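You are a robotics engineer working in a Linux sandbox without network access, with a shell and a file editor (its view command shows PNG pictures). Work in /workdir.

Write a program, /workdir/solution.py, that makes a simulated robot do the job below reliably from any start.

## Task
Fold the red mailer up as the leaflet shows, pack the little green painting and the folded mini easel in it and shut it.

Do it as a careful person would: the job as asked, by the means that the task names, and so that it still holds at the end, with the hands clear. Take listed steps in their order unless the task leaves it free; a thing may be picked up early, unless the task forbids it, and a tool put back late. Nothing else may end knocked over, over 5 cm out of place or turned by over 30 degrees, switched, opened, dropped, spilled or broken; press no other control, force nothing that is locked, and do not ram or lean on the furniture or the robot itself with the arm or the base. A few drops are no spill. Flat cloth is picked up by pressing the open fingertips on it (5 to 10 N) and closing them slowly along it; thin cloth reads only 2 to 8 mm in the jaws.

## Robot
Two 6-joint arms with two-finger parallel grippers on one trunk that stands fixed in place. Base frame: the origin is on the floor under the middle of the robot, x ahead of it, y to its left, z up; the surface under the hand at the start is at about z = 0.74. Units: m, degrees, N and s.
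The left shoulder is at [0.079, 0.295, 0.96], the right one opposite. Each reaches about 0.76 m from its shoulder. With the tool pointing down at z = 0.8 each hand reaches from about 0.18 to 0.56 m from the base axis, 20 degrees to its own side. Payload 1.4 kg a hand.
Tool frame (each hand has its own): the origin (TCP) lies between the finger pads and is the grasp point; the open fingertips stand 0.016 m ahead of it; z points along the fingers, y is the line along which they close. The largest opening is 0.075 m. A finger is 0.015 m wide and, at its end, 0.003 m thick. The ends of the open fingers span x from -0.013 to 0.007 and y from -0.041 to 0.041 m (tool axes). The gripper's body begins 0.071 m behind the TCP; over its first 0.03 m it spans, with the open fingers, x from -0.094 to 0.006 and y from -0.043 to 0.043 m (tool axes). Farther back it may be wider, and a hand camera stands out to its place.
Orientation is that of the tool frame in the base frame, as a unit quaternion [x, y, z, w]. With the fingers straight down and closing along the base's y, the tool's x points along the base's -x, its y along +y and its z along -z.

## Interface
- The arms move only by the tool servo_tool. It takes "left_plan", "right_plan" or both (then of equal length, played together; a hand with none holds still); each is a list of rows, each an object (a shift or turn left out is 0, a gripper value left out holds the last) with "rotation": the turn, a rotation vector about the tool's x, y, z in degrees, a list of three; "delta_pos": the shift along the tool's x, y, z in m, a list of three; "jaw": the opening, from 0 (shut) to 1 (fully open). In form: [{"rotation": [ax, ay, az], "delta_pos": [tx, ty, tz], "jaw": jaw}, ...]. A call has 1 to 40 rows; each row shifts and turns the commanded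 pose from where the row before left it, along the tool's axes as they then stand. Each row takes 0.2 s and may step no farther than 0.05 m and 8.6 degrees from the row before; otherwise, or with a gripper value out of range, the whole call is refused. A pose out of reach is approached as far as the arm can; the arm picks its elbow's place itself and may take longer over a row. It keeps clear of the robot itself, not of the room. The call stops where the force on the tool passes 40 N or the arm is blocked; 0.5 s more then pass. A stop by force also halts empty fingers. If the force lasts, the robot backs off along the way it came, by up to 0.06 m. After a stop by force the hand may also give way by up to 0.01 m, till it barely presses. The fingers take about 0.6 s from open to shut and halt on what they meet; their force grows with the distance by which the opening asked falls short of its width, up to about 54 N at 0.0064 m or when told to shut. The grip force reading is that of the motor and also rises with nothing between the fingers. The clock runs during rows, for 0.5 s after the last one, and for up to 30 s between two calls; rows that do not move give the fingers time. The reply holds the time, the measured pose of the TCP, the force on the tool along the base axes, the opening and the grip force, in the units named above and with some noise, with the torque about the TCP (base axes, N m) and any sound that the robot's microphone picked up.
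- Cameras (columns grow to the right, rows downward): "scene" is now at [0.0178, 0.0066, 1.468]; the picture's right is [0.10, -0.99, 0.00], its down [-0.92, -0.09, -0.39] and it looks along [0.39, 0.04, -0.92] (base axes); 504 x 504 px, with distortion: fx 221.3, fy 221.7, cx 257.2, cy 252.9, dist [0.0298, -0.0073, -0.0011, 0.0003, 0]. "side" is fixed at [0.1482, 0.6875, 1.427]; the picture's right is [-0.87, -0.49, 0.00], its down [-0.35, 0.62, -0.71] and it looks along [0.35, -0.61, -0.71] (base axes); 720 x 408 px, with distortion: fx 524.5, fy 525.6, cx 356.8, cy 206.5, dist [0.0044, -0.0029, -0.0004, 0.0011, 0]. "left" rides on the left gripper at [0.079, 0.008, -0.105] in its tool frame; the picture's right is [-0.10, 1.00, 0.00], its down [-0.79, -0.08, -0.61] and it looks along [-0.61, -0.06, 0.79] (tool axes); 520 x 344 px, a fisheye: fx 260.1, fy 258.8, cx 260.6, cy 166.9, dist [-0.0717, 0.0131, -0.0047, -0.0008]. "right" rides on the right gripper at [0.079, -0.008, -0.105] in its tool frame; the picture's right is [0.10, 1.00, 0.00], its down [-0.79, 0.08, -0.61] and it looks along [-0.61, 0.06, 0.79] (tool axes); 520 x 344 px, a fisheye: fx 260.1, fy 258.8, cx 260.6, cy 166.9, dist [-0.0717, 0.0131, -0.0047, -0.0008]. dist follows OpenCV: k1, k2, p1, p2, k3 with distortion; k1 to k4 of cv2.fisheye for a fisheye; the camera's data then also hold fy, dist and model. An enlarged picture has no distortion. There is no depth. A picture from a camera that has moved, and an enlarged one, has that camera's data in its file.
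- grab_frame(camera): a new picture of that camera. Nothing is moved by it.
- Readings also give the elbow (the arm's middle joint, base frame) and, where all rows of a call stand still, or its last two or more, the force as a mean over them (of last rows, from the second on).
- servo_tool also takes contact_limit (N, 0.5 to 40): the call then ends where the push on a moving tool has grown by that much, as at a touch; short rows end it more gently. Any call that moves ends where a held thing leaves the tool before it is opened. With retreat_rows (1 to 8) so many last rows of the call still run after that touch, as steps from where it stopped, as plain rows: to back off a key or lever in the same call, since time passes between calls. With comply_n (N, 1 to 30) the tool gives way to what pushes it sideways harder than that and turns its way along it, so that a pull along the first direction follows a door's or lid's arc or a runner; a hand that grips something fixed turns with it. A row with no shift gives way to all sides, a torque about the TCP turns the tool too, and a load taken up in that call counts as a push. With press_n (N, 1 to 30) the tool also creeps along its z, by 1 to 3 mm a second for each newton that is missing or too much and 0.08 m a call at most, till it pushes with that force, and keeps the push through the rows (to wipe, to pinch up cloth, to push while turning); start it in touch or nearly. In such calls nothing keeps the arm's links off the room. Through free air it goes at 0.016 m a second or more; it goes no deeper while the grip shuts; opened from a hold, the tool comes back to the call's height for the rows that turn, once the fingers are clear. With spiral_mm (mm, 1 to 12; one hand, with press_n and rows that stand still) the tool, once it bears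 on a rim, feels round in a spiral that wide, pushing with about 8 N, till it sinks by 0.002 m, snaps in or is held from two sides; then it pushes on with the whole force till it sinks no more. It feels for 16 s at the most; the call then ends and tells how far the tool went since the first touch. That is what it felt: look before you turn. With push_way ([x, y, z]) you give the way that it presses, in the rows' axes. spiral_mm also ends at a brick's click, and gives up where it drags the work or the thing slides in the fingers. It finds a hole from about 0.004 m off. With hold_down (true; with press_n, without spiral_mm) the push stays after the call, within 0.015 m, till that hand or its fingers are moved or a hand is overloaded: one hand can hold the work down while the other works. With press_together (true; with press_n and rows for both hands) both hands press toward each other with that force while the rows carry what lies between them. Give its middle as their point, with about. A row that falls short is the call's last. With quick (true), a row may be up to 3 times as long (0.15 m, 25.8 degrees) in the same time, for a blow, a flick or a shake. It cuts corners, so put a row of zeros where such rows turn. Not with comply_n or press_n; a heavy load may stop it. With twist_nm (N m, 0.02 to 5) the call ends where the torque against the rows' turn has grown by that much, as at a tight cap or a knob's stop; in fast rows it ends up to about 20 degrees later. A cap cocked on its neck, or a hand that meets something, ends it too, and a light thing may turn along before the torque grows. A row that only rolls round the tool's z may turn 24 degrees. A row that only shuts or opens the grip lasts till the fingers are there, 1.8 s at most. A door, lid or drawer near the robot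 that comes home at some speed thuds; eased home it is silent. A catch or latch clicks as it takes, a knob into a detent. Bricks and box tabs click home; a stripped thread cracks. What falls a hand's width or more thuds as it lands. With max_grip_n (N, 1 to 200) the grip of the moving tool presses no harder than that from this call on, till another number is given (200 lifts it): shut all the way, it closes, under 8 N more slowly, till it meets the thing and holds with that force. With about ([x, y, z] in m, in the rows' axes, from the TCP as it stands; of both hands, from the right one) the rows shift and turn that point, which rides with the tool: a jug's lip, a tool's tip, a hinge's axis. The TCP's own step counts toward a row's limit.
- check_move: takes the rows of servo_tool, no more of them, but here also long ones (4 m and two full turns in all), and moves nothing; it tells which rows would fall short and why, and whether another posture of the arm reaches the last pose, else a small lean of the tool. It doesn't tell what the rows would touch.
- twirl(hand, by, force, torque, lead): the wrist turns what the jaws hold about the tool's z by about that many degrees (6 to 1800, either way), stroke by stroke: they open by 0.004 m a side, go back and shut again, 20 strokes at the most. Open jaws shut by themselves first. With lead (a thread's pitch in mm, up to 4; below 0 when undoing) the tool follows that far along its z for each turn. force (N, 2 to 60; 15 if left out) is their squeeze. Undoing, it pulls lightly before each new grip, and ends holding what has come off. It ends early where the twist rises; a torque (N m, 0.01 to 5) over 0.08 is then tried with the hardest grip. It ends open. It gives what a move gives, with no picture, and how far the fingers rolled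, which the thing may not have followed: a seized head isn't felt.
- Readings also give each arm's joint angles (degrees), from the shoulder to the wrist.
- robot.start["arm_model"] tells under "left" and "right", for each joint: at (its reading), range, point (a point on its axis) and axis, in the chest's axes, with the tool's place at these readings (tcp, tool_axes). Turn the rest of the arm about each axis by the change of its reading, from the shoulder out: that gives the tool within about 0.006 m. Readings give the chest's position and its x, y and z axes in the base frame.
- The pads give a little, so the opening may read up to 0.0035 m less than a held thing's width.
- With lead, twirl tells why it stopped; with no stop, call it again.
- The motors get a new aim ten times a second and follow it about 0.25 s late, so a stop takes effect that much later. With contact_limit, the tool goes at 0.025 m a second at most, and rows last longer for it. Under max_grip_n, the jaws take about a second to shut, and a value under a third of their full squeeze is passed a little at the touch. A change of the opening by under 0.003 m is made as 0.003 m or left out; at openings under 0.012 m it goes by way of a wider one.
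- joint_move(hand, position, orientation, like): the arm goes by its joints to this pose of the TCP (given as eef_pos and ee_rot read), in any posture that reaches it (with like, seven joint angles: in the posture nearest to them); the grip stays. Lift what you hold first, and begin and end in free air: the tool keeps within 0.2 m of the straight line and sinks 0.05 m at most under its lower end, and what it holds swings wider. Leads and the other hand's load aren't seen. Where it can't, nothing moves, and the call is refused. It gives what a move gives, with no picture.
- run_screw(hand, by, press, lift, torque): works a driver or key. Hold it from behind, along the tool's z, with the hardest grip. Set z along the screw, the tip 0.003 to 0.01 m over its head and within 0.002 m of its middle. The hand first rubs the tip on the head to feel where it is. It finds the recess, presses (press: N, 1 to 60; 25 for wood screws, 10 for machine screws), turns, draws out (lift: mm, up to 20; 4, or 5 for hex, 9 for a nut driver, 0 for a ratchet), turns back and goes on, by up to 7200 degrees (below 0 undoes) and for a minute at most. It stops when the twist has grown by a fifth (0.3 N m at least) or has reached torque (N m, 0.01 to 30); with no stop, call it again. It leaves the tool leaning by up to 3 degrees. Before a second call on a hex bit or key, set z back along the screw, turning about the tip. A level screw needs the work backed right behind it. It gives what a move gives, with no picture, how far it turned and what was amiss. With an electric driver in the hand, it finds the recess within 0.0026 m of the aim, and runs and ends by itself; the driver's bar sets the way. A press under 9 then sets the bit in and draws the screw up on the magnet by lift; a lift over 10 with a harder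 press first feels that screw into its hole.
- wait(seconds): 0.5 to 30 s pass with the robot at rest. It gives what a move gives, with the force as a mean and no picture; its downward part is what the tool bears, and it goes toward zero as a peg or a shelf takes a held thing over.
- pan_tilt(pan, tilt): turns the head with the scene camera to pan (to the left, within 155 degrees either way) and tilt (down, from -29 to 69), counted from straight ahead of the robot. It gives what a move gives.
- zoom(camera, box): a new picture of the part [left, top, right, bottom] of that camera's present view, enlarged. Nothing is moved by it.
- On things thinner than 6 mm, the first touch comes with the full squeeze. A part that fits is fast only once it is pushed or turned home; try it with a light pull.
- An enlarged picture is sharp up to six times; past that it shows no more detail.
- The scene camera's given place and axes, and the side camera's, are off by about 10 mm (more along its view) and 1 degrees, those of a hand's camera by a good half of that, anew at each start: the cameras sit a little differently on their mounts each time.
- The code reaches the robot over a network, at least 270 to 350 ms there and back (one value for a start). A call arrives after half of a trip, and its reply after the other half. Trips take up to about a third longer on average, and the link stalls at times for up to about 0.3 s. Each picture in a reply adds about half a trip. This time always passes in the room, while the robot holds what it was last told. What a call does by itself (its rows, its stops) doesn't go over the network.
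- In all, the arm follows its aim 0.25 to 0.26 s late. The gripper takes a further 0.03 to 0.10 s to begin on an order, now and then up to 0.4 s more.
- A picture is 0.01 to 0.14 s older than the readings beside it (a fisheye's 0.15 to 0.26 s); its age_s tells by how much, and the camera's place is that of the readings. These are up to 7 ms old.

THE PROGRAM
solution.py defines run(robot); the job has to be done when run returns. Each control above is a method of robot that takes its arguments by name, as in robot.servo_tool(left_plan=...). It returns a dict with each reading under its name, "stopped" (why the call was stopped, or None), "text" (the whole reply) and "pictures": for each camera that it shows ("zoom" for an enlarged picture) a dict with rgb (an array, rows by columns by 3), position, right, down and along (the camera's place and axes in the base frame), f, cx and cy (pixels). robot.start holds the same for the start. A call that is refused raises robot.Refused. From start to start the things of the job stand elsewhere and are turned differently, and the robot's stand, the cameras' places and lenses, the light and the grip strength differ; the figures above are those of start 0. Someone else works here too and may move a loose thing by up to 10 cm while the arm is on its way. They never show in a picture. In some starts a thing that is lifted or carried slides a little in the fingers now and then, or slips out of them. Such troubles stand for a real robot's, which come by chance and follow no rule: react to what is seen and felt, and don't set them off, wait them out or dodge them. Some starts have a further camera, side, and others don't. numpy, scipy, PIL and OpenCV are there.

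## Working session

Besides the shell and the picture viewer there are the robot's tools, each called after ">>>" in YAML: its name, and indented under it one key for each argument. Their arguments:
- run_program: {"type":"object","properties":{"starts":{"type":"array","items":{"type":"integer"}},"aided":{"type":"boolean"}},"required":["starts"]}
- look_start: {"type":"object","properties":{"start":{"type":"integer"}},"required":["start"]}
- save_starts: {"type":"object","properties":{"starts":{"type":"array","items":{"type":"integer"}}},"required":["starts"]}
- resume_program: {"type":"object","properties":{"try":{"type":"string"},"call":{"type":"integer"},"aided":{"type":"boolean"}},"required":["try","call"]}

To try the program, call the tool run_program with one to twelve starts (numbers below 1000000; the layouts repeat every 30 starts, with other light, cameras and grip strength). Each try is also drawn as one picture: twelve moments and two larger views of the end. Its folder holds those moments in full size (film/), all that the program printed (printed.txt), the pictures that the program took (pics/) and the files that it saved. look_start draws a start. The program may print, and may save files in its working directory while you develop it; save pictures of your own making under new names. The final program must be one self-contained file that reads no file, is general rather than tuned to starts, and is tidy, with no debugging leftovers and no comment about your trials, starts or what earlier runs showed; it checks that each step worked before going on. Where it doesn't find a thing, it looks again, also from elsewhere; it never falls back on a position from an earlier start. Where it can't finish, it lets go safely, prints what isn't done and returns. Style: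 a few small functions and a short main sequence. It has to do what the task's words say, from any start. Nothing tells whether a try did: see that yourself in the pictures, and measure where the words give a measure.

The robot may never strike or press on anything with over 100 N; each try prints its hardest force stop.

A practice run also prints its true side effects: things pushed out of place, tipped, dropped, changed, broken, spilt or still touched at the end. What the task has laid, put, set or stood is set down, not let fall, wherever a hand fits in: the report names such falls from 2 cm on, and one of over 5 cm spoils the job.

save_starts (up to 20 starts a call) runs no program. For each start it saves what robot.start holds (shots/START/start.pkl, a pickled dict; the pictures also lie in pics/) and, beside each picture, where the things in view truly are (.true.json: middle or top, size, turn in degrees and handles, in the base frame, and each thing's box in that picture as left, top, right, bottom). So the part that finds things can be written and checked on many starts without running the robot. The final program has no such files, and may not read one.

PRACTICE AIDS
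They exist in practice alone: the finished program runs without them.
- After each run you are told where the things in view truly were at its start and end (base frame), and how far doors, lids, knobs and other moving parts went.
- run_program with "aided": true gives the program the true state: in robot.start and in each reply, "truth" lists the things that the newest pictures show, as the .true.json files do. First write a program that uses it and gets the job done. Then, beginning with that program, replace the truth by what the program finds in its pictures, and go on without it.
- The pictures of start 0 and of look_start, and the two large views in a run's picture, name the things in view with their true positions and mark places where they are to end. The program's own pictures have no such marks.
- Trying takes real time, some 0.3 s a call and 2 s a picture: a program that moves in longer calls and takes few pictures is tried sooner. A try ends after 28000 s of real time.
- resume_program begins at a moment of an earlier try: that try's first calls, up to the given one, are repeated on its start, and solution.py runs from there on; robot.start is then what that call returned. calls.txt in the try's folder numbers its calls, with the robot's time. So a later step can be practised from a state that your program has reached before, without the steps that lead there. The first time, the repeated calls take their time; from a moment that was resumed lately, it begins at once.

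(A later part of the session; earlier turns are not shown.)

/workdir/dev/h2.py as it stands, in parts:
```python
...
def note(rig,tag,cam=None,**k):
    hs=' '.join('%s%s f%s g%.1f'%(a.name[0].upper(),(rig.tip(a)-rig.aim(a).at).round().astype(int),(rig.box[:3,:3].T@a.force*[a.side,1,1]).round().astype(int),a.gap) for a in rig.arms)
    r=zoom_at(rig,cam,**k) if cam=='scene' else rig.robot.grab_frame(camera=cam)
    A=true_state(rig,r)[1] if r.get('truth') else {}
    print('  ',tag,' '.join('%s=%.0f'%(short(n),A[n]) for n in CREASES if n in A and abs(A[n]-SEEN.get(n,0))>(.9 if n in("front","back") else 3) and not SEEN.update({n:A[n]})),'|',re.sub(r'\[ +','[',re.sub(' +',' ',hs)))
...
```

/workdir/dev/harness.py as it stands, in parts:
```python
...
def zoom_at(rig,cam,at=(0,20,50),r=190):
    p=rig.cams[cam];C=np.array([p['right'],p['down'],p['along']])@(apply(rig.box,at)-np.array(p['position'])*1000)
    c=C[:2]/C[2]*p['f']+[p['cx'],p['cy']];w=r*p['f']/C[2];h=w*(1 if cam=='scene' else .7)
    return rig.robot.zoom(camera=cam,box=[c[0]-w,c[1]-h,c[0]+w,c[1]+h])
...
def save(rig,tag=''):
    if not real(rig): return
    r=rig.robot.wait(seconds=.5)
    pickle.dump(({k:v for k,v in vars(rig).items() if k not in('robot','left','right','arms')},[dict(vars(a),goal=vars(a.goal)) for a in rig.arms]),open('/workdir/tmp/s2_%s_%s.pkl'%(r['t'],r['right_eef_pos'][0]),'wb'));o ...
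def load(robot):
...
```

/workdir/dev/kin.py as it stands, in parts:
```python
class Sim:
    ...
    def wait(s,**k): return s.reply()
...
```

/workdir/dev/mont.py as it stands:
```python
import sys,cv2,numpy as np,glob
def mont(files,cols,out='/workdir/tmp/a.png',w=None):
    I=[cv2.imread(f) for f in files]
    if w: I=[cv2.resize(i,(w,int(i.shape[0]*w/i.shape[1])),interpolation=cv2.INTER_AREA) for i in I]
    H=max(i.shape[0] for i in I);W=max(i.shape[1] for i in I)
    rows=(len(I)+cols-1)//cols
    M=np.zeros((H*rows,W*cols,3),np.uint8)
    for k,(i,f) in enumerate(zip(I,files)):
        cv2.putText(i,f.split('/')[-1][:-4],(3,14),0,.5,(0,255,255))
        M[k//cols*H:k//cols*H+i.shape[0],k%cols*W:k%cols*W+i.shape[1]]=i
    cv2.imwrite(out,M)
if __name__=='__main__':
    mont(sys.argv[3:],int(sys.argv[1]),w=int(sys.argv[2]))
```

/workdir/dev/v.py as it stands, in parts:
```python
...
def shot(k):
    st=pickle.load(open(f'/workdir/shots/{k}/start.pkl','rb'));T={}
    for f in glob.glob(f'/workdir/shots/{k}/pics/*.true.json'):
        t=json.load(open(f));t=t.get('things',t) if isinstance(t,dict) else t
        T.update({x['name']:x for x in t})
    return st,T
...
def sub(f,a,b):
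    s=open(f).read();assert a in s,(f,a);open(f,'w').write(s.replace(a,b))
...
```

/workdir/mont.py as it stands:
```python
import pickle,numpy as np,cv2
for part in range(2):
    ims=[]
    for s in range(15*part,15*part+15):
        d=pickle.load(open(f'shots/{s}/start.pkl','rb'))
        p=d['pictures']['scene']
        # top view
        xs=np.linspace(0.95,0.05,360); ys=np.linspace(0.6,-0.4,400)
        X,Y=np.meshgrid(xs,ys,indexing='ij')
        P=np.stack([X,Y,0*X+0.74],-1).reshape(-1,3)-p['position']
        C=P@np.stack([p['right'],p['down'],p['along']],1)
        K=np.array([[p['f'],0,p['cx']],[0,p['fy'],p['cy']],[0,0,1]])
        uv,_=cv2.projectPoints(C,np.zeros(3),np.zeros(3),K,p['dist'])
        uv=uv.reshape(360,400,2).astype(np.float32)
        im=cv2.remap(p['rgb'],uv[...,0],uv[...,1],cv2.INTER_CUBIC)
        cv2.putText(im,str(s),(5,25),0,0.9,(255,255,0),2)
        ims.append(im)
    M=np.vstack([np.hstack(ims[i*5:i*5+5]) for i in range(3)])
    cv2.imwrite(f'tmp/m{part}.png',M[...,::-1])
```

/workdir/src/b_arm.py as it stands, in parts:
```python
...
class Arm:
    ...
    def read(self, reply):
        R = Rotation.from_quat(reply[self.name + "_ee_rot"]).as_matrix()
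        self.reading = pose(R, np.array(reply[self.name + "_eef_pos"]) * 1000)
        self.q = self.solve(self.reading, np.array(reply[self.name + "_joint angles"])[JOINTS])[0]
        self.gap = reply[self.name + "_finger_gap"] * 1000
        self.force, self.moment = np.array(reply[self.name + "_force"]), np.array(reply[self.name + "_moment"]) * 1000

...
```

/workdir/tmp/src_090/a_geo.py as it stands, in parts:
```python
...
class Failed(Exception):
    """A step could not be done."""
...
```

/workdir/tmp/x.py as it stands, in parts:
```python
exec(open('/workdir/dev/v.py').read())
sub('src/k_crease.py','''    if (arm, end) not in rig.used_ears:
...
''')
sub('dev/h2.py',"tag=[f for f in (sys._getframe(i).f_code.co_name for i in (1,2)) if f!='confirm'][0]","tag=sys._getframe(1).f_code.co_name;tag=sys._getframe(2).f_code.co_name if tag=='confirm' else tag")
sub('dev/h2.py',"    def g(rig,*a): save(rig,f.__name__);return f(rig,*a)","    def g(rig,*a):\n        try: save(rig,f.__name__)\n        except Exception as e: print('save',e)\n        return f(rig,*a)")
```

View /workdir/tmp/a.png

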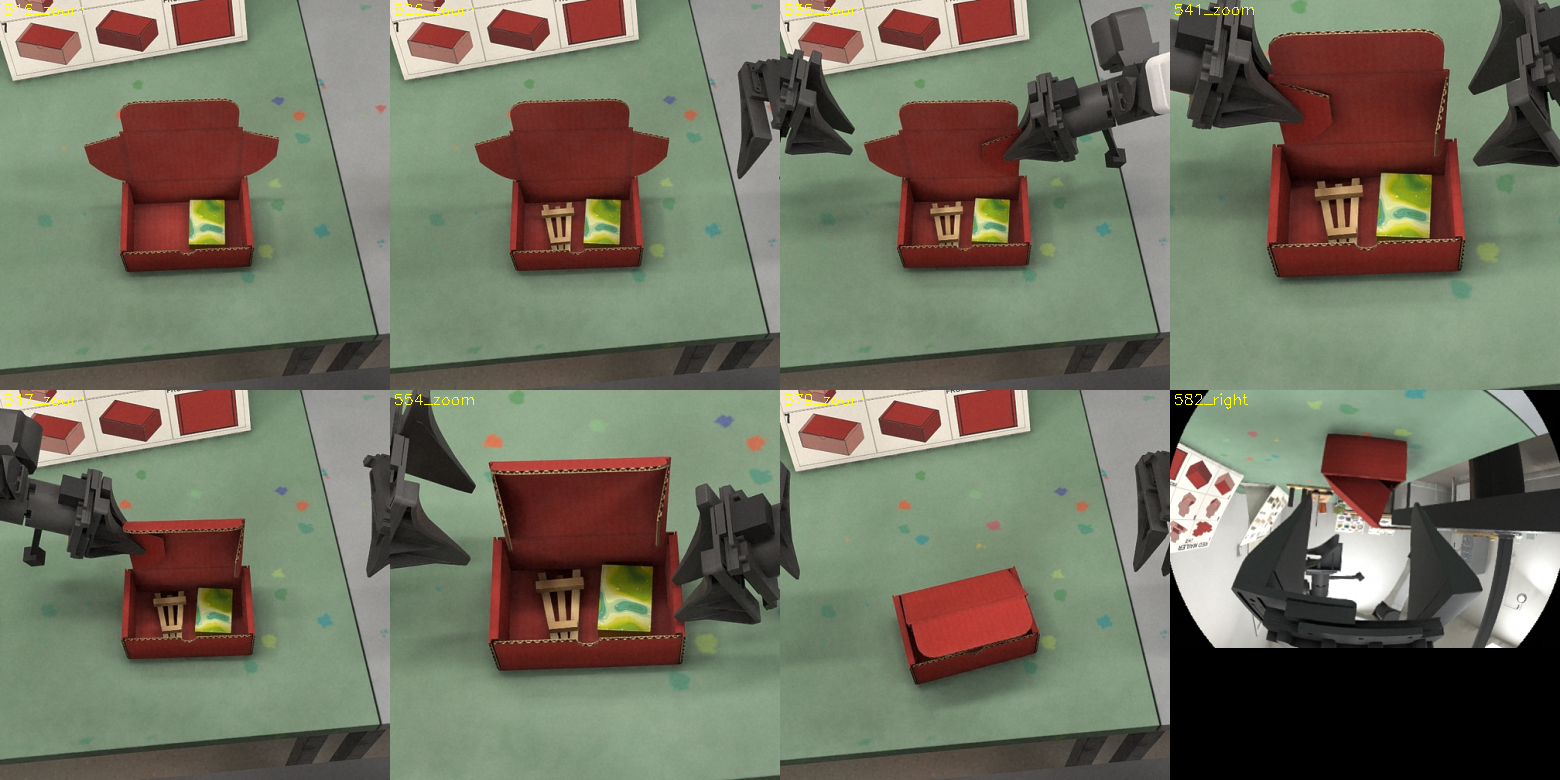

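```bash
cd /workdir && for d in runs/0[2-7]*; do v=$(grep -o -i "\(flap\|tf\)[=: ]*[0-9.]\+" $d/printed.txt 2>/dev/null | grep -o "[0-9.]\+$" | awk '$1>20{printf "%d ",$1}' | cut -c1-150); [ -n "$v" ] && echo $d $v; done; cat dev/sim.py | head -70
```

```text
runs/048_start14 48 64 75 57 557
runs/049_start14 48 101 52 576 52 52 75 105 76 54
runs/050_start14 52 52 62 74 78 86 54 67 84 94 76 72 39
runs/051_start14 52 52 59 72 75 82 99 105 116 116 102 116 67
runs/052_start14 52 52 84 100 113 116 116 116 86
runs/053_start14 52 51 51 51 51 51 51 76 52
runs/054_start14 52 53 68 88 113 112 115 116 116 116 116 116 102 102 88 88
"""Own rough physics model with the robot's interface."""
import re, mujoco, pickle, numpy as np, cv2, copy, collections
from scipy.spatial import ConvexHull
import glob
for f in sorted(glob.glob('/workdir/src/*.py'))+['/workdir/dev/harness.py']: exec(compile(open(f).read(),f,'exec'))
np.set_printoptions(precision=1,suppress=True,linewidth=200)
def S(a): return ' '.join('%.6g'%x for x in np.ravel(a))
LIMIT={'front':95,'back':95,'lid':120,'flap':175,'ear':172,'wing':175,'outer':95,'top':100,'inner':125}
LEN={'front':170,'back':170,'lid':155,'flap':145,'ear':54,'wing':101,'outer':113,'top':107,'inner':107}
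def finger_parts():
    sec=lambda z,t,x0:[(x,y,z) for x in (x0,6) for y in (0,t)]
    L=[(16,.8,-4.5),(15,1.8,-6),(-14,6.5,-35),(-33,14,-54),(-46,21,-76),(-52,22,-94),(-68,22,-94)]
    return [np.array(sum((sec(*L[i]) for i in ii),[]),float) for ii in ((0,1,2),(2,3),(3,4),(4,5,6))]
class Sim:
    class Refused(Exception): pass
    def __init__(s,box=(380,0,-90),angles={},seed=0,err=0.,my=1.0,mu=.9,items=True,verbose=True):
        rng=np.random.default_rng(seed);s.verbose=verbose
        st=pickle.load(open('/workdir/shots/14/start.pkl','rb'));s.st=st
        s.arms={h:Arm(h,st) for h in ('left','right')};s.meshes={}
        def mesh(name,V,attr,col):
            V=np.array(V,float);s.meshes[name]=(V,ConvexHull(V).simplices,col);return f'<geom name="{name}" type="mesh" mesh="{name}" {attr}/>'
        def cyl(a,b,r):
            R=axes(np.subtract(b,a),[.3,.5,.1]);t=np.arange(0,360,36);c=np.c_[cos(t),sin(t),0*t]@R.T*r;return np.vstack([c+a,c+b])
        def cub(lo,hi): return [(x,y,z) for x in (lo[0],hi[0]) for y in (lo[1],hi[1]) for z in (lo[2],hi[2])]
        X='';act='';eq=''
        for h,a in s.arms.items():
            bit=2 if h=='left' else 4;c=f'contype="{bit}" conaffinity="{9+6-bit}" priority="1" friction="{mu}" mass="0.02"'
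            H=h[0].upper();off=rng.normal(size=3)*err*[1,1,.5]
            X+=f'<body pos="{S(off/1000)}" gravcomp="1">'
            for i in range(6):
                k=np.degrees(STIFFNESS[i])/1000
                X+=f'<body gravcomp="1"><inertial pos="{S(a.points[i]/1000)}" mass=".2" diaginertia="1e-3 1e-3 1e-3"/><joint name="{h}{i}" pos="{S(a.points[i]/1000)}" axis="{S(a.axes[i])}" damping="{k*.06}" armature="{k*.0005}" frictionloss="{k*np.radians(FRICTION_LAG[i]+.04)*rng.uniform(1-.2*err,1+.2*err)}"/>'
                act+=f'<position joint="{h}{i}" kp="{k*(1-.1*(err>0))}"/>'
                if i in (1,2,3,4): X+=mesh(f'{H}.link{i}',cyl(a.points[i],a.points[i+1],32),c,(200,200,200) if i<3 else (80,80,80))
            T=a.tool;q=Rotation.from_matrix(T[:3,:3]).as_quat()[[3,0,1,2]]
            X+=f'<body name="{h}" gravcomp="1" pos="{S(T[:3,3]/1000)}" quat="{S(q)}">'
            g=(90,90,90);y=8*-a.side
            X+=mesh(H+'.plate',cub((-94,-40,-90),(6,40,-68)),c,g)+mesh(H+'.motor',cyl((-44,0,-90),(-44,0,-195),29),c,g)+mesh(H+'.stalk',cub((-20,-7,-128),(80,7,-114)),c,g)+mesh(H+'.cam',cub((72,y-14,-132),(104,y+14,-100)),c,g)
            for k,n in ((1,'a'),(-1,'b')):
                X+=f'<body gravcomp="1"><joint name="{h}{n}" type="slide" axis="0 {k} 0" range="0 .0375" damping="400" armature="5"/>'+''.join(mesh(f'{H}.{n}{i}',V*[1,k,1],c,(60,70,110) if k>0 else (70,70,70)) for i,V in enumerate(finger_parts()))+'</body>'
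            act+=f'<position joint="{h}a" kp="34000" forcerange="-108 108"/>';eq+=f'<joint joint1="{h}a" joint2="{h}b" solref=".004 1" solimp=".99 .999 .001"/>'
            X+='</body>'*8
        def panel(n):
            p=PANELS[n];o=p.outline.copy()
            if n=='base': o=o*[87/88.2,1]
            x=mesh(n,np.vstack([np.c_[o,np.full(len(o),z)] for z in (.05,CARD-.05)]),'contype="8" conaffinity="9" density="160" friction=".4"',(215,70,60))
            if p.parent:
                x=f'<body name="{n}"><joint name="{n}" pos="{S(np.r_[p.pivot,CARD/2]/1000)}" axis="{p.outward[1]} {-p.outward[0]} 0" range="0 {LIMIT[n.split()[-1]]}" damping="{LEN[n.split()[-1]]*3e-5}" armature="2e-5" stiffness="1" solreflimit=".004 1"/>'+x
            return x+''.join(panel(c) for c in PANELS if PANELS[c].parent==n)+'</body>'
        X+=f'<body name="base" pos="{box[0]/1000} {box[1]/1000} .74" euler="0 0 {box[2]}"><freejoint name="box"/>'+panel('base')
        for side,k in (('right',1),('left',-1)): eq+=f'<connect name="{side}" body1="{side} inner" body2="base" anchor="{k*.213} 0 .0014" active="false" solref=".01 1"/>'
        if items:
            for n,sz,p in (('painting',(26,37.5,8.5),(.33,-.33)),('easel',(24,45,9),(.5,-.33))):
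                X+=f'<body name="{n}" pos="{S(p)} {.74+sz[2]/1000}"><freejoint/>'+mesh(n,cub(-np.array(sz),sz),'contype="8" conaffinity="9" mass=".025" friction=".5"',(150,190,60))+'</body>'
        xml=f'''<mujoco><option timestep=".002" integrator="implicitfast" cone="elliptic" impratio="10" noslip_iterations="3"><flag multiccd="enable"/></option><default><geom solref=".004 1" solimp=".99 .999 .001"/></default>
        <asset>{''.join(f'<mesh name="{n}" vertex="{S(v[0]/1000)}"/>' for n,v in s.meshes.items())}</asset>
        <worldbody><geom name="table" type="plane" size="1 1 1" pos="0 0 .74" friction=".4"/>{X}</worldbody><actuator>{act}</actuator><equality>{eq}</equality></mujoco>'''
        s.m=m=mujoco.MjModel.from_xml_string(xml);s.d=d=mujoco.MjData(m)
        i=m.joint('box').dofadr[0];m.dof_armature[i:i+6]=[.1]*3+[3e-4]*3;mujoco.mj_setConst(m,d)
        for side,k in (('right',1),('left',-1)): m.eq(side).data[3:6]=[k*.0814,0,.0014]
        s.jid=np.array([m.joint(n).id for n in CREASES]);s.qa=m.jnt_qposadr[s.jid]
        s.My=np.array([LEN[n.split()[-1]]*(1.15 if ' ' in n else 2.) for n in CREASES])*1e-3*my;s.rest=np.array([angles.get(n,0.) for n in CREASES],float);d.qpos[s.qa]=np.radians(s.rest)
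        s.cmd={h:a.chain(a.zero)[0] for h,a in s.arms.items()};s.qc={h:a.zero.copy() for h,a in s.arms.items()};s.jaw={h:1. for h in s.arms}
        for i,h in enumerate(s.arms):
            d.ctrl[7*i+6]=.0375
            for n in 'ab': d.joint(h+n).qpos=.0375
        s.touch={};s.frames=[];s.sounds=[];s.creases();mujoco.mj_forward(m,d);s.start=dict(st,**s.reply())
    def creases(s):
        th=np.degrees(s.d.qpos[s.qa]);r=np.maximum(s.rest,(th-11.5)/1.72)
        s.rest=r=np.minimum(r,(th+6.9)/(1-.6*.77))
```

```bash
cd /workdir && grep -n "def tuck" -A48 runs/054_start14/solution.py | tail -52 | cut -d- -f2- | cut -c1-190; tail -22 runs/054_start14/printed.txt | cut -c1-170; tail -12 runs/054_start14/solution.py | cut -c1-220
```

```text
558:def tuck(rig,arm):
    def hand(at,lean,gap,finger,push):
        R=spin(U*lean)
        return goal(at,R@(-cos(45),0,-sin(45)),R@-UP,push,gap,(6,finger*gap/2,0))
    def by_flap(lid,flap,N,off=0):
        p,f=pushing('flap',(-15,262),N,off,lid=lid,flap=flap)
        return hand(p,np.interp(flap,(60,116),(5,-12)),58,1,f)
    def by_both(lid,flap=116):
        p,g=pushing('flap',(-15,259),4,lid=lid,flap=flap);q,f=pushing('lid',(-15,np.interp(lid,(5,60),(200,185))),3,lid=lid);d=q-p
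        return hand(q,np.degrees(np.arctan2(d[2],d[1])),np.linalg.norm(d),-1,f+g)
    def by_lid(lid,N):
        q,f=pushing('lid',(-15,185),N,lid=lid)
        return hand(q,-8,62,-1,f)
    a=rig.angles['flap'];g=by_flap(0,a,0,25)
    rig.travel({arm:replace(g,at=g.at+130*U)});rig.go(arm,g,pace=30)
    guide(rig,arm,by_flap(0,a,0),by_flap(7,80,2),by_flap(5,100,3),by_flap(0,116,4),*[by_both(k) for k in (5,17,30,42,52,60,69)])
    rig.go(arm,by_lid(71,6),pace=6);note(rig,'shutting','left');o=rig.other(arm);g=rig.aim(o).raised(4);rig.go(o,g,backed(g,40),pace=8);note(rig,'free');rig.go(arm,by_lid(90,15),pace=6);note
    rise(rig,arm);note(rig,'off','scene')

def guide(rig,arm,*goals):
    bias=np.zeros(3)
    for g in goals:
        rig.go(arm,replace(g,at=g.at+bias),pace=8);e=rig.tip(arm)-g.at
        note(rig,'e%s'%e.round());bias=np.clip(bias-.8*e,-15,15)
def run(robot):
    rig=load(robot);L,R=rig.left,rig.right
    try:
        for f,*a in STEPS(L,R): look(rig);f(rig,*a);save(rig,f.__name__)
    except Failed as e: print('FAILED',e)
def STEPS(L,R): return [(hold_top,R),(let_go_wing,L),(tuck,L),(rise,R),(note,'end')]
SAVED hold_top 600.3
wing | box 0 0 y0 t0 | front=90 rfe=90 rw=103 ro=90 rt=93 ri=87 lfe=90 lw=104 lo=90 lt=92 li=87 | R[ 2 -2 -5] f[-1  0 16] g36.1 L[0 3 0] f[-1  0 -1] g75.0
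SAVED let_go_wing 607.6
e[ 1. -2. -1.] | box 0 0 y0 t0 | front=90 back=90 lid=2 flap=53 rfe=90 rw=103 ro=90 rt=93 ri=87 lw=104 lt=92 li=87 | R[ 2 -2 -5] f[-1  0 16] g36.1 L[ 1 -2 -1] f[-1  3  2]
e[-0.  3.  1.] | box 0 0 y0 t0 | front=90 back=91 lid=12 flap=68 rfe=90 rw=103 ro=90 rt=93 ri=87 lw=104 lt=92 li=87 | R[ 2 -2 -5] f[ 0 -1 17] g36.1 L[0 1 0] f[ 0 -1  2] g
e[-3. -1.  3.] | box 0 0 y0 t0 | front=90 back=91 lid=10 flap=88 rfe=90 rw=103 ro=90 rt=93 ri=87 lw=104 lt=92 li=87 | R[ 2 -2 -5] f[-1  0 17] g36.1 L[-3 -1  3] f[ 1 -4  4
e[-3.  1.  2.] | box 0 0 y0 t0 | front=90 back=90 lid=5 flap=113 rfe=90 rw=103 ro=90 rt=93 ri=87 lw=103 lt=92 li=87 | R[ 2 -2 -5] f[-2  0 17] g36.1 L[-5  1  4] f[ 0 -3  6
e[-0. -7. -1.] | box 0 0 y0 t0 | front=90 back=91 lid=9 flap=112 rfe=90 rw=103 ro=90 rt=93 ri=87 lw=103 lt=92 li=87 | R[ 2 -2 -5] f[-1 -1 17] g36.2 L[-5 -6  3] f[-2  3  4
e[ 0. -2.  1.] | box 0 0 y0 t0 | front=90 back=91 lid=17 flap=115 rfe=90 rw=103 ro=90 rt=93 ri=87 lw=103 lt=92 li=87 | R[ 2 -2 -5] f[ 0  0 17] g36.1 L[-5 -7  4] f[-2  1  
e[ 0.  1. -1.] | box 0 0 y0 t0 | front=90 back=91 lid=28 flap=116 rfe=90 rw=103 ro=90 rt=93 ri=87 lw=103 lt=92 li=87 | R[ 2 -2 -5] f[ 0  0 16] g36.1 L[-5 -6  3] f[ 0 -2  
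e[1. 2. 1.] | box 0 0 y0 t0 | front=90 back=91 lid=40 flap=116 rfe=90 rw=103 ro=90 rt=93 ri=87 lw=103 lt=92 li=87 | R[ 2 -2 -5] f[-1  0 17] g36.1 L[-4 -4  4] f[ 0 -1  6] 
e[ 1. -1. -3.] | box 0 0 y0 t0 | front=90 back=91 lid=54 flap=116 rfe=90 rw=103 ro=90 rt=93 ri=87 lw=103 lt=92 li=87 | R[ 2 -2 -5] f[-1  0 16] g36.1 L[-3 -5  1] f[-1 -1  
e[ 1.  1. -1.] | box 0 0 y0 t0 | front=90 back=90 lid=62 flap=116 rfe=90 rw=103 ro=90 rt=93 ri=87 lw=103 lt=92 li=87 | R[ 2 -2 -5] f[-1  0 17] g36.1 L[-3 -4  0] f[-1 -3  
e[ 1.  0. -3.] | box 0 0 y0 t0 | front=90 back=90 lid=72 flap=116 rfe=90 rw=107 ro=90 rt=93 ri=87 lfe=90 lw=103 lt=92 | R[ 2 -2 -5] f[ 0  0 17] g36.1 L[-2 -4 -2] f[ 0 -3 
shutting | box 0 0 y0 t0 | front=89 back=91 lid=70 flap=102 rfe=90 rw=106 ro=90 rt=94 ri=87 lfe=90 lw=103 lt=92 | R[ 2 -2 -5] f[ 0  0 16] g36.1 L[ 0  4 -3] f[ 0 -1  3] g6
free | box 0 0 y0 t0 | front=89 back=91 lid=71 flap=102 rfe=90 rw=103 ro=90 rt=92 ri=87 lfe=90 lw=103 lt=92 | R[-1  4  1] f[-1  1  0] g36.1 L[ 1  0 -3] f[1 1 3] g62.4
shut | box -5 -6 y1 t0 | front=89 lid=92 flap=88 rfe=90 rw=103 ro=90 rt=92 ri=87 lfe=90 lw=103 lt=92 li=88 | R[0 2 1] f[ 0  0 -1] g36.1 L[ 6 -5 -6] f[ 6 -2 19] g61.8
off | box -4 -5 y1 t0 | front=89 back=91 lid=92 flap=88 rfe=90 rw=103 ro=90 rt=92 ri=87 lt=92 | R[0 2 1] f[-1  1 -1] g36.1 L[1 2 0] f[ 0 -2  0] g62.3
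SAVED tuck 669.2
SAVED rise 679.0
end | box 0 0 y0 t0 | rfe=90 rw=103 ro=90 rt=92 ri=87 lfe=90 lw=103 lo=90 lt=92 li=88 | R[-1  2  0] f[ 0 -2  0] g36.1 L[1 0 0] f[ 0  0 -1] g62.3
SAVED note 682.3

def guide(rig,arm,*goals):
    bias=np.zeros(3)
    for g in goals:
        rig.go(arm,replace(g,at=g.at+bias),pace=8);e=rig.tip(arm)-g.at
        note(rig,'e%s'%e.round());bias=np.clip(bias-.8*e,-15,15)
def run(robot):
    rig=load(robot);L,R=rig.left,rig.right
    try:
        for f,*a in STEPS(L,R): look(rig);f(rig,*a);save(rig,f.__name__)
    except Failed as e: print('FAILED',e)
def STEPS(L,R): return [(hold_top,R),(let_go_wing,L),(tuck,L),(rise,R),(note,'end')]
```

```bash
cd /workdir && cat > dev/r.py <<'E'
def resumed(robot):
    rig=load(robot);t=robot.start['t']
    tag=[l.split()[1] for f in sorted(glob.glob('/workdir/runs/*/saved.txt')) for l in open(f) if abs(float(l.split()[-1])-t)<.25][-1]
    return rig,tag
def traced(rig,cam=None,arm=None):
    go=rig.go
    def g(a,*k,**kw):
        go(a,*k,**kw)
        if arm in(None,a): note(rig,'.',cam)
    rig.go=g
E
python3 - <<'E'
exec(open('/workdir/dev/v.py').read())
sub('dev/h2.py',"    r=zoom_at(rig,cam,**k) if cam=='scene' else rig.robot.grab_frame(camera=cam)","    for c in (cam or '-').split(): r=zoom_at(rig,c,**k) if c=='scene' else rig.robot.wait(seconds=.5) if c=='-' else rig.robot.grab_frame(camera=c)")
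sub('dev/harness.py',"('robot','left','right','arms')","('robot','left','right','arms','go')")
E
cat > tmp/t.py <<'E'
def run(robot):
    rig,tag=resumed(robot);print(tag)
    global tuck,hold_ears
    t0,h0=tuck,hold_ears
    def tuck(rig,arm): traced(rig,'scene',arm);t0(rig,arm)
    def hold_ears(rig,arm): traced(rig,'left scene',arm);h0(rig,arm);raise Failed('ok')
    try: globals()[tag](rig)
    except Failed as e: print('FAILED',e)
E
./mk2 dev/h2.py dev/r.py tmp/t.py
```

```text
(no output)
```

>>> resume_program:
  try: "092_start42"
  call: 251
  aided: true

```text
start 42: the program ran to its end; ended at 654 s after 30 calls; force stops 0; side effects: mailer front is still touched; mailer left back ear is still touched; mailer left front ear is still touched; picture: runs/093_start42/film.png
truly, at the start (base frame, m): red mailer middle [0.404, 0.097, 0.741], turned -74.0 degrees; little green painting middle [0.337, -0.159, 0.748], turned 163.0 degrees; red mailer inside top [0.408, 0.098, 0.743], turned -74.0 degrees; folded mini easel middle [0.527, -0.196, 0.749], turned -141.0 degrees; red mailer left front ear middle [0.292, 0.179, 0.741], turned to -0.0 degrees (shut 90.0, open 0.0); red mailer front wall middle [0.322, 0.073, 0.741], turned to 0.0 degrees (shut 90.0, open 0.0); red mailer left outer wall middle [0.371, 0.21, 0.741], turned to -0.0 degrees (shut 90.0, open 0.0); red mailer left wall top middle [0.362, 0.242, 0.741], turned to 0.0 degrees (shut 90.0, open 0.0); red mailer left inner wall middle [0.353, 0.273, 0.741], turned to 0.0 degrees (shut 90.0, open 0.0); red mailer left back ear middle [0.455, 0.226, 0.741], turned to 0.0 degrees (shut 90.0, open 0.0); red mailer back wall middle [0.487, 0.121, 0.741], turned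 to -0.0 degrees (shut 90.0, open 0.0); red mailer right front ear middle [0.353, -0.032, 0.741], turned to -0.0 degrees (shut 90.0, open 0.0); red mailer right outer wall middle [0.437, -0.016, 0.741], turned to -0.0 degrees (shut 90.0, open 0.0); catch beaker middle [0.335, 0.415, 0.775], turned -90.0 degrees; red mailer right wall top middle [0.446, -0.048, 0.741], turned to 0.0 degrees (shut 90.0, open 0.0); red mailer left lid wing middle [0.541, 0.24, 0.741], turned to 0.0 degrees (shut 90.0, open 0.0)
truly, at the end (base frame, m): red mailer middle [0.408, 0.008, 0.741], turned -88.0 degrees; little green painting middle [0.416, -0.471, 0.748], turned 64.0 degrees; red mailer inside top [0.412, 0.008, 0.743], turned -88.0 degrees; folded mini easel middle [0.411, -0.386, 0.749], turned -102.0 degrees; red mailer left back ear middle [0.446, 0.098, 0.776], turned to 80.1 degrees (shut 90.0, open 0.0); red mailer right front ear middle [0.378, -0.082, 0.771], turned to 81.4 degrees (shut 90.0, open 0.0); red mailer left front ear middle [0.372, 0.092, 0.771], turned to 88.4 degrees (shut 90.0, open 0.0); red mailer front wall middle [0.35, 0.005, 0.771], turned to 87.5 degrees (shut 90.0, open 0.0); red mailer left outer wall middle [0.403, 0.125, 0.742], turned to 0.3 degrees (shut 90.0, open 0.0); red mailer back wall middle [0.473, 0.01, 0.77], turned to 72.8 degrees (shut 90.0, open 0.0); red mailer left lid wing middle [0.494, 0.11, 0.851], turned to 0.2 degrees (shut 90.0, open 0.0); red mailer right outer wall middle [0.413, -0.11, 0.742], turned to 0.1 degrees (shut 90.0, open 0.0); red mailer left wall top middle [0.402, 0.158, 0.742], turned to 2.2 degrees (shut 90.0, open 0.0); red mailer right back ear middle [0.452, -0.075, 0.776], turned to 90.9 degrees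 (shut 90.0, open 0.0); red mailer lid middle [0.498, 0.011, 0.85], turned to 0.0 degrees (shut 90.0, open 0.0); red mailer left inner wall middle [0.4, 0.19, 0.749], turned to 10.5 degrees (shut 90.0, open 0.0)
truly, parts that move: red mailer left front ear turns from 90 (shut) to 0 (open) degrees: -0 at the start, -0 to 172 on the way, 88.4 at the end; red mailer front wall turns from 90 (shut) to 0 (open) degrees: 0 at the start, 0 to 87.5 on the way, 87.5 at the end; red mailer left outer wall turns from 90 (shut) to 0 (open) degrees: -0 at the start, -0.1 to 0.3 on the way, 0.3 at the end; red mailer left wall top turns from 90 (shut) to 0 (open) degrees: 0 at the start, -0.1 to 16.5 on the way, 2.2 at the end; red mailer left inner wall turns from 90 (shut) to 0 (open) degrees: 0 at the start, -0.1 to 30.7 on the way, 10.5 at the end; red mailer left back ear turns from 90 (shut) to 0 (open) degrees: 0 at the start, 0 to 172 on the way, 80.1 at the end; red mailer back wall turns from 90 (shut) to 0 (open) degrees: -0 at the start, -0 to 85.4 on the way, 72.8 at the end; red mailer right front ear turns from 90 (shut) to 0 (open) degrees: -0 at the start, -0 to 172 on the way, 81.4 at the end
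fold_first_side
#17 fold_first_side 1 2 y0  front=86 ri=8  | g 2 0 f 13 29
   . front=87 back=34 rfe=81 rbe=91 lfe=90 lbe=90 | R[-1 -2 -2] f[0 -1 10] g2.5 L[3 -4 -3] f[0 1 2] g69.3
   . back=82 lbe=77 li=10 | R[-1 -2 -2] f[0 -1 10] g2.5 L[4 11 -1] f[1 3 12] g69.5
   . back=75 | R[-1 -2 -2] f[0 -1 10] g2.5 L[4 1 -4] f[0 6 20] g68.8
off -45.57    .  | R[-1 -2 -2] f[-1 0 9] g2.5 L[3 2 -4] f[3 -1 20] g69.5
off 4.45    . back=73 | R[-1 -1 -2] f[0 0 9] g2.5 L[2 1 -4] f[2 -1 20] g72.5
FAILED ok
```

>>> resume_program:
  try: "092_start38"
  call: 466
  aided: true

```text
start 38: the program ran to its end; ended at 1231 s after 73 calls; force stops 0; side effects: none; picture: runs/094_start38/film.png
truly, at the start (base frame, m): red mailer middle [0.522, 0.159, 0.741], turned 149.0 degrees; little green painting middle [0.355, -0.166, 0.748], turned -46.0 degrees; red mailer inside top [0.52, 0.155, 0.743], turned 149.0 degrees; folded mini easel middle [0.646, -0.095, 0.749], turned 149.0 degrees; drain hopper middle [0.335, 0.64, 0.765], turned -90.0 degrees; catch beaker middle [0.335, 0.415, 0.775], turned -90.0 degrees; red mailer tuck flap middle [0.393, -0.057, 0.741], turned to -0.0 degrees (shut 90.0, open 0.0); thumb nut middle [0.431, 0.415, 0.757], turned -90.0 degrees; red mailer lid middle [0.435, 0.012, 0.741], turned to -0.0 degrees (shut 90.0, open 0.0); red mailer right lid wing middle [0.35, 0.062, 0.741], turned to 0.0 degrees (shut 90.0, open 0.0); thumb nut middle [0.483, 0.415, 0.757], turned -90.0 degrees; spacer tube middle [0.529, 0.415, 0.787], turned -90.0 degrees; red mailer left lid wing middle [0.519, -0.039, 0.741], turned to 0.0 degrees (shut 90.0, open 0.0); peg board middle [0.505, 0.415, 0.753], turned -90.0 degrees; spacer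 tube middle [0.579, 0.415, 0.787], turned -90.0 degrees; red mailer back wall middle [0.478, 0.085, 0.741], turned to -0.0 degrees (shut 90.0, open 0.0)
truly, at the end (base frame, m): red mailer middle [0.392, 0.005, 0.741], turned -78.0 degrees; little green painting middle [0.409, -0.03, 0.751], turned -83.0 degrees; red mailer inside top [0.396, 0.006, 0.743], turned -78.0 degrees; folded mini easel middle [0.388, 0.034, 0.752], turned 105.0 degrees; red mailer right wall top middle [0.41, -0.078, 0.801], turned to 89.3 degrees (shut 90.0, open 0.0); red mailer right lid wing middle [0.405, -0.066, 0.817], turned to 103.1 degrees (shut 90.0, open 0.0); red mailer right outer wall middle [0.41, -0.081, 0.771], turned to 89.5 degrees (shut 90.0, open 0.0); red mailer right inner wall middle [0.409, -0.074, 0.772], turned to 90.0 degrees (shut 90.0, open 0.0); red mailer right back ear middle [0.44, -0.071, 0.769], turned to 89.5 degrees (shut 90.0, open 0.0); red mailer right front ear middle [0.379, -0.085, 0.77], turned to 89.5 degrees (shut 90.0, open 0.0); red mailer left wall top middle [0.374, 0.088, 0.801], turned to 84.4 degrees (shut 90.0, open 0.0); red mailer left lid wing middle [0.374, 0.075, 0.817], turned to 103.2 degrees (shut 90.0, open 0.0); red mailer left back ear middle [0.404, 0.095, 0.769], turned to 89.5 degrees (shut 90.0, open 0.0); red mailer left outer wall middle [0.373, 0.092, 0.771], turned to 89.6 degrees (shut 90.0, open 0.0); red mailer left inner wall middle [0.374, 0.085, 0.772], turned to 94.9 degrees (shut 90.0, open 0.0); red mailer lid middle [0.403, 0.008, 0.834], turned to 51.8 degrees (shut 90.0, open 0.0)
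truly, parts that move: red mailer tuck flap turns from 90 (shut) to 0 (open) degrees: -0 at the start, -0 to 98.4 on the way, 39 at the end; red mailer lid turns from 90 (shut) to 0 (open) degrees: -0 at the start, -8.8 to 86.8 on the way, 51.8 at the end; red mailer right lid wing turns from 90 (shut) to 0 (open) degrees: 0 at the start, -0.1 to 172 on the way, 103.1 at the end; red mailer left lid wing turns from 90 (shut) to 0 (open) degrees: 0 at the start, 0 to 172 on the way, 103.2 at the end; red mailer back wall turns from 90 (shut) to 0 (open) degrees: -0 at the start, -0.1 to 91.3 on the way, 91.2 at the end; red mailer right inner wall turns from 90 (shut) to 0 (open) degrees: 0 at the start, 0 to 111.2 on the way, 90 at the end; red mailer right wall top turns from 90 (shut) to 0 (open) degrees: 0 at the start, -0.3 to 94.9 on the way, 89.3 at the end; red mailer right front ear turns from 90 (shut) to 0 (open) degrees: -0 at the start, -0 to 172 on the way, 89.5 at the end
shut_lid
#33 shut_lid -2 -1 y-1    lfe:103/90 | g 56 3 f 2 3
#34 shut_lid -4 2 y-1  lfe=96  ERR -1 3 y0 t2 rw:106/172 lt:98/84 | g 5 30 f 18 10
   wings back=87 lid=4 rbe=90 rw=103 ro=90 rt=89 ri=90 lbe=90 lw=172 lo=90 lt=84 li=95 | R[-1 6 1] f[0 2 -1] g74.8 L[-2 -1 3] f[3 -1 13] g4.7
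#35 shut_lid 2 2 y1  flap=49  lw:103/172 lt:100/84 | g 0 5 f 13 16
   ready front=90 back=89 rfe=90 lw=104 | R[2 -2 -6] f[0 -1 15] g36.0 L[-2 0 0] f[0 2 0] g74.7
   . lid=-0 flap=49 | R[2 -2 -6] f[0 0 16] g36.0 L[-1 -3 1] f[1 -3 0] g57.7
   .  | R[2 -2 -6] f[-1 -1 16] g36.0 L[0 -2 -1] f[0 4 0] g57.7
   . back=91 lid=13 flap=63 | R[2 -2 -6] f[-1 0 16] g36.0 L[0 0 -1] f[0 1 3] g57.6
   . lid=21 flap=50 | R[2 -2 -6] f[0 0 16] g36.0 L[-4 4 1] f[1 -2 0] g57.6
   . lid=16 | R[2 -2 -6] f[0 0 17] g36.0 L[-2 12 -3] f[0 -2 0] g57.6
   . lid=20 | R[3 -4 -6] f[0 0 16] g36.0 L[4 4 -8] f[1 5 1] g34.1
   . lid=26 | R[3 -9 -7] f[1 0 16] g36.0 L[6 0 -7] f[1 5 1] g34.1
   . lid=38 | R[3 -9 -7] f[0 0 18] g36.0 L[5 -1 -5] f[-1 4 1] g37.1
   . lid=50 | R[3 -9 -7] f[1 1 18] g36.1 L[3 3 -3] f[0 3 2] g39.9
   . lid=64 | R[3 -9 -7] f[-1 0 17] g36.1 L[3 1 -3] f[0 2 1] g40.0
   . lid=74 | R[3 -9 -7] f[0 0 18] g36.1 L[2 4 0] f[0 1 1] g42.9
   . lid=86 flap=44 | R[3 -9 -7] f[0 1 18] g36.1 L[0 5 1] f[0 0 3] g42.8
   . lid=76 | R[3 -9 -7] f[1 0 17] g36.1 L[3 -3 -7] f[1 -2 1] g61.5
   . lid=87 flap=32 | R[0 2 0] f[-1 -1 -1] g36.0 L[5 -8 -3] f[9 -5 27] g60.8
#36 check_shut -3 -25 y16  flap=83 rw=90 lw=90  lt:100/84 lw:90/103 rw:90/103 flap:83/39 | g 36 62 f 18 29
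lid 55.38
FAILED the lid does not stay shut
```

```bash
cd /workdir; ls -ld --time-style=full-iso runs/09[34]*/printed.txt
```

```text
-rw-r--r-- 1 agent agent  493 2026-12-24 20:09:43.971370119 +0000 runs/093_start42/printed.txt
-rw-r--r-- 1 agent agent 1581 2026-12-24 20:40:16.103457707 +0000 runs/094_start38/printed.txt
```

```bash
cd /workdir && python3 dev/mont.py 4 390 $(ls runs/094_start38/pics/*zoom.png | tail -15 | head -4) $(ls runs/093_start42/pics/*zoom.png | tail -5 | head -4) $(ls runs/093_start42/pics/*left.png | tail -5 | head -4)
```

```text
(no output)
```

View /workdir/tmp/a.png

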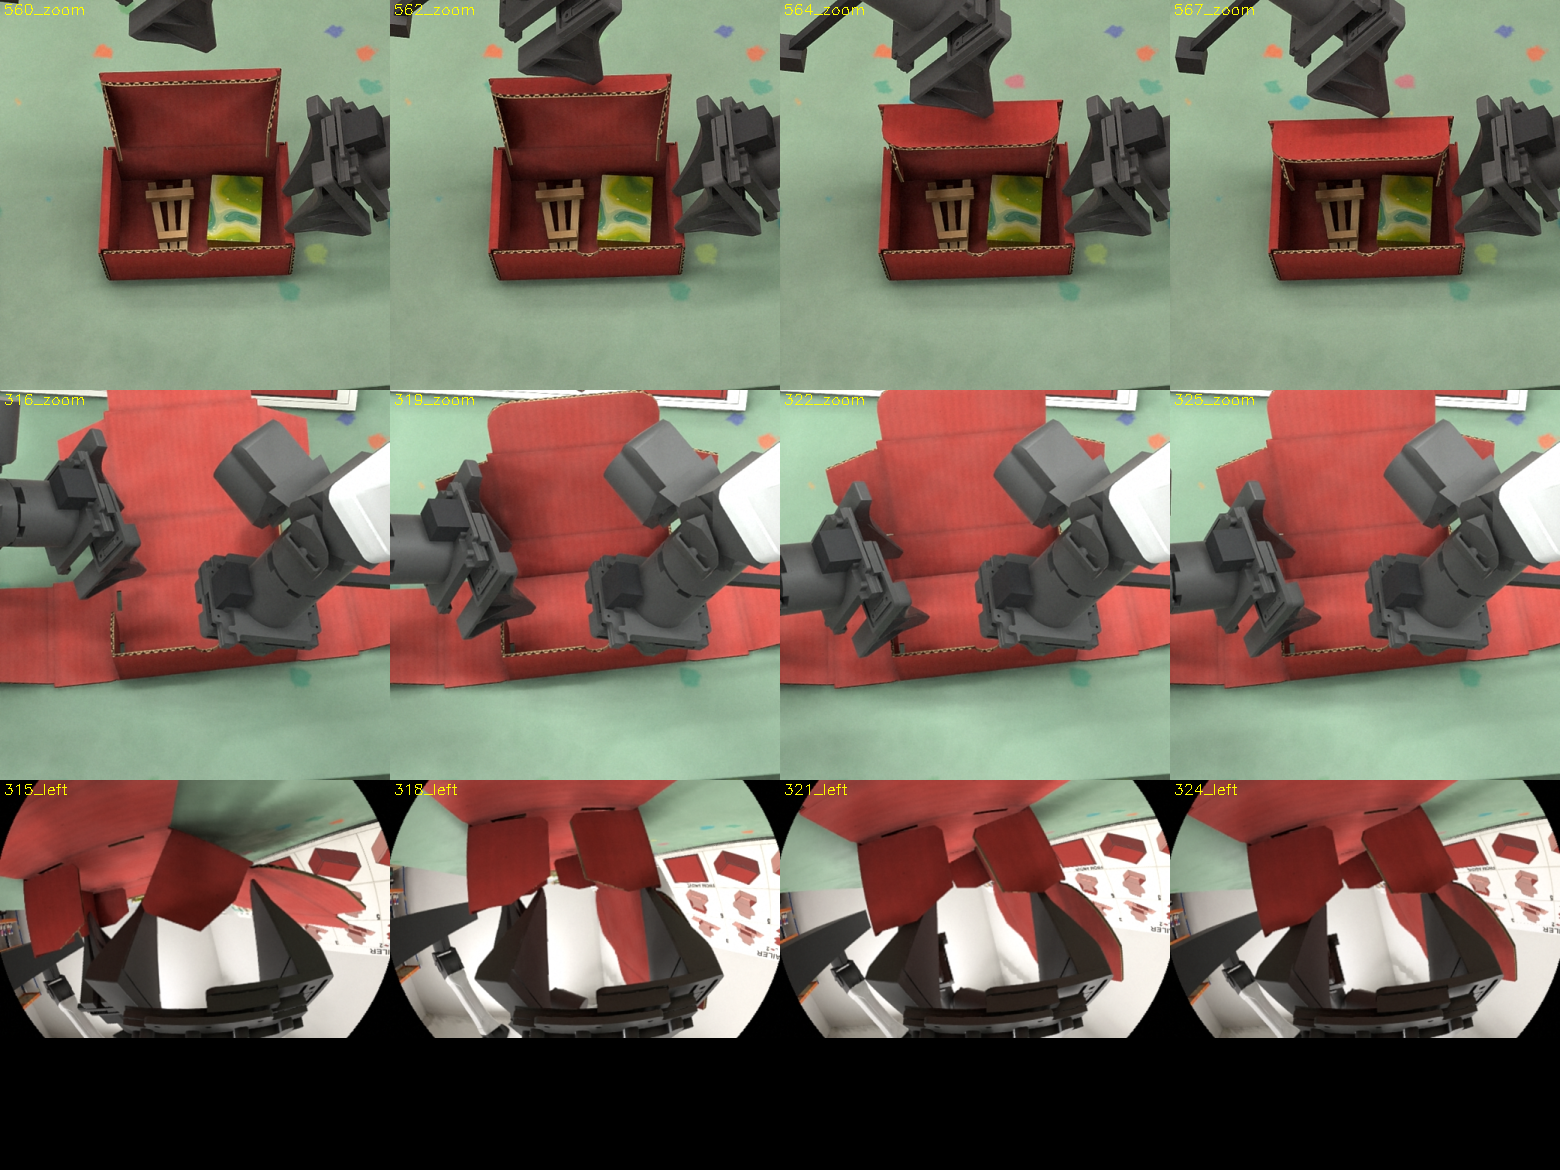

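```bash
cd /workdir && cat tmp/k.py; python3 - <<'E'
exec(open('/workdir/dev/v.py').read())
for k in range(30):
    st,T=shot(k);print(k,[(n[:7],np.round(np.array(T[n]['centre'][:2])*1000).astype(int).tolist()) for n in ('catch beaker','poured clock face') if n in T][:2],end='; ')
st,T=shot(8);print({n:T[n]['size'] for n in ('catch beaker','peg board','spacer tube','thumb nut') if n in T})
E
```

```text
exec(open('dev/v.py').read())
exec(open('dev/kin.py').read())
require=lambda *a:0;ELBOW,ARMS=42,15
log=note=look=lambda *a,**k:0
scan_crease=Rig.hand_view=lambda *a:90
def confirm(rig,e,*a): rig.angles.update(e)
def keep_in_reach(rig,*a): rise(rig,*rig.arms)
ALL=lambda L,R:[(crease_ear,a,e) for a in (R,L) for e in (1,-1)]+[(curl_side,L),(curl_side,R),(crease_wall,R,1),(crease_wall,R,-1),(crease_wall,R,1),(crease_wall,R,-1),(fold_first_side,),(fold_second_side,),(shut_lid,),(let_go,)]
def check(box,seq=ALL,below=0):
    s=Sim();rig=Rig(s);s.attach(rig);L,R=rig.left,rig.right;rig.box=planar(*box,740)
    park(rig,L,R);rise(rig,L,R)
    for f,*a in seq(L,R):
        s.step=f.__name__+(str(a[1]) if len(a)==2 and type(a[1])==int else '')
        try: f(rig,*a)
        except Failed as e: print(s.step,e);s.attach(rig)
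    return s.report(below)
if len(sys.argv)>1:
    for b in eval(sys.argv[1]): print(b,check(b))
0 [('catch b', [335, 465])]; 1 []; 2 [('catch b', [435, 515])]; 3 [('catch b', [335, 365])]; 4 []; 5 [('poured ', [565, -585])]; 6 []; 7 []; 8 [('catch b', [335, 415])]; 9 [('poured ', [615, -585])]; 10 []; 11 [('catch b', [385, 365])]; 12 []; 13 [('catch b', [385, 365])]; 14 [('catch b', [335, 315])]; 15 [('catch b', [385, 465])]; 16 []; 17 []; 18 []; 19 [('catch b', [385, 415])]; 20 [('catch b', [285, 465])]; 21 [('catch b', [385, 515])]; 22 [('catch b', [335, 515])]; 23 []; 24 []; 25 [('catch b', [335, 415]), ('poured ', [615, -635])]; 26 [('catch b', [335, 315])]; 27 [('catch b', [385, 515]), ('poured ', [665, -535])]; 28 []; 29 []; {'catch beaker': [0.058, 0.057, 0.07], 'peg board': [0.05, 0.19, 0.026], 'spacer tube': [0.019, 0.019, 0.075], 'thumb nut': [0.027, 0.027, 0.015]}
```

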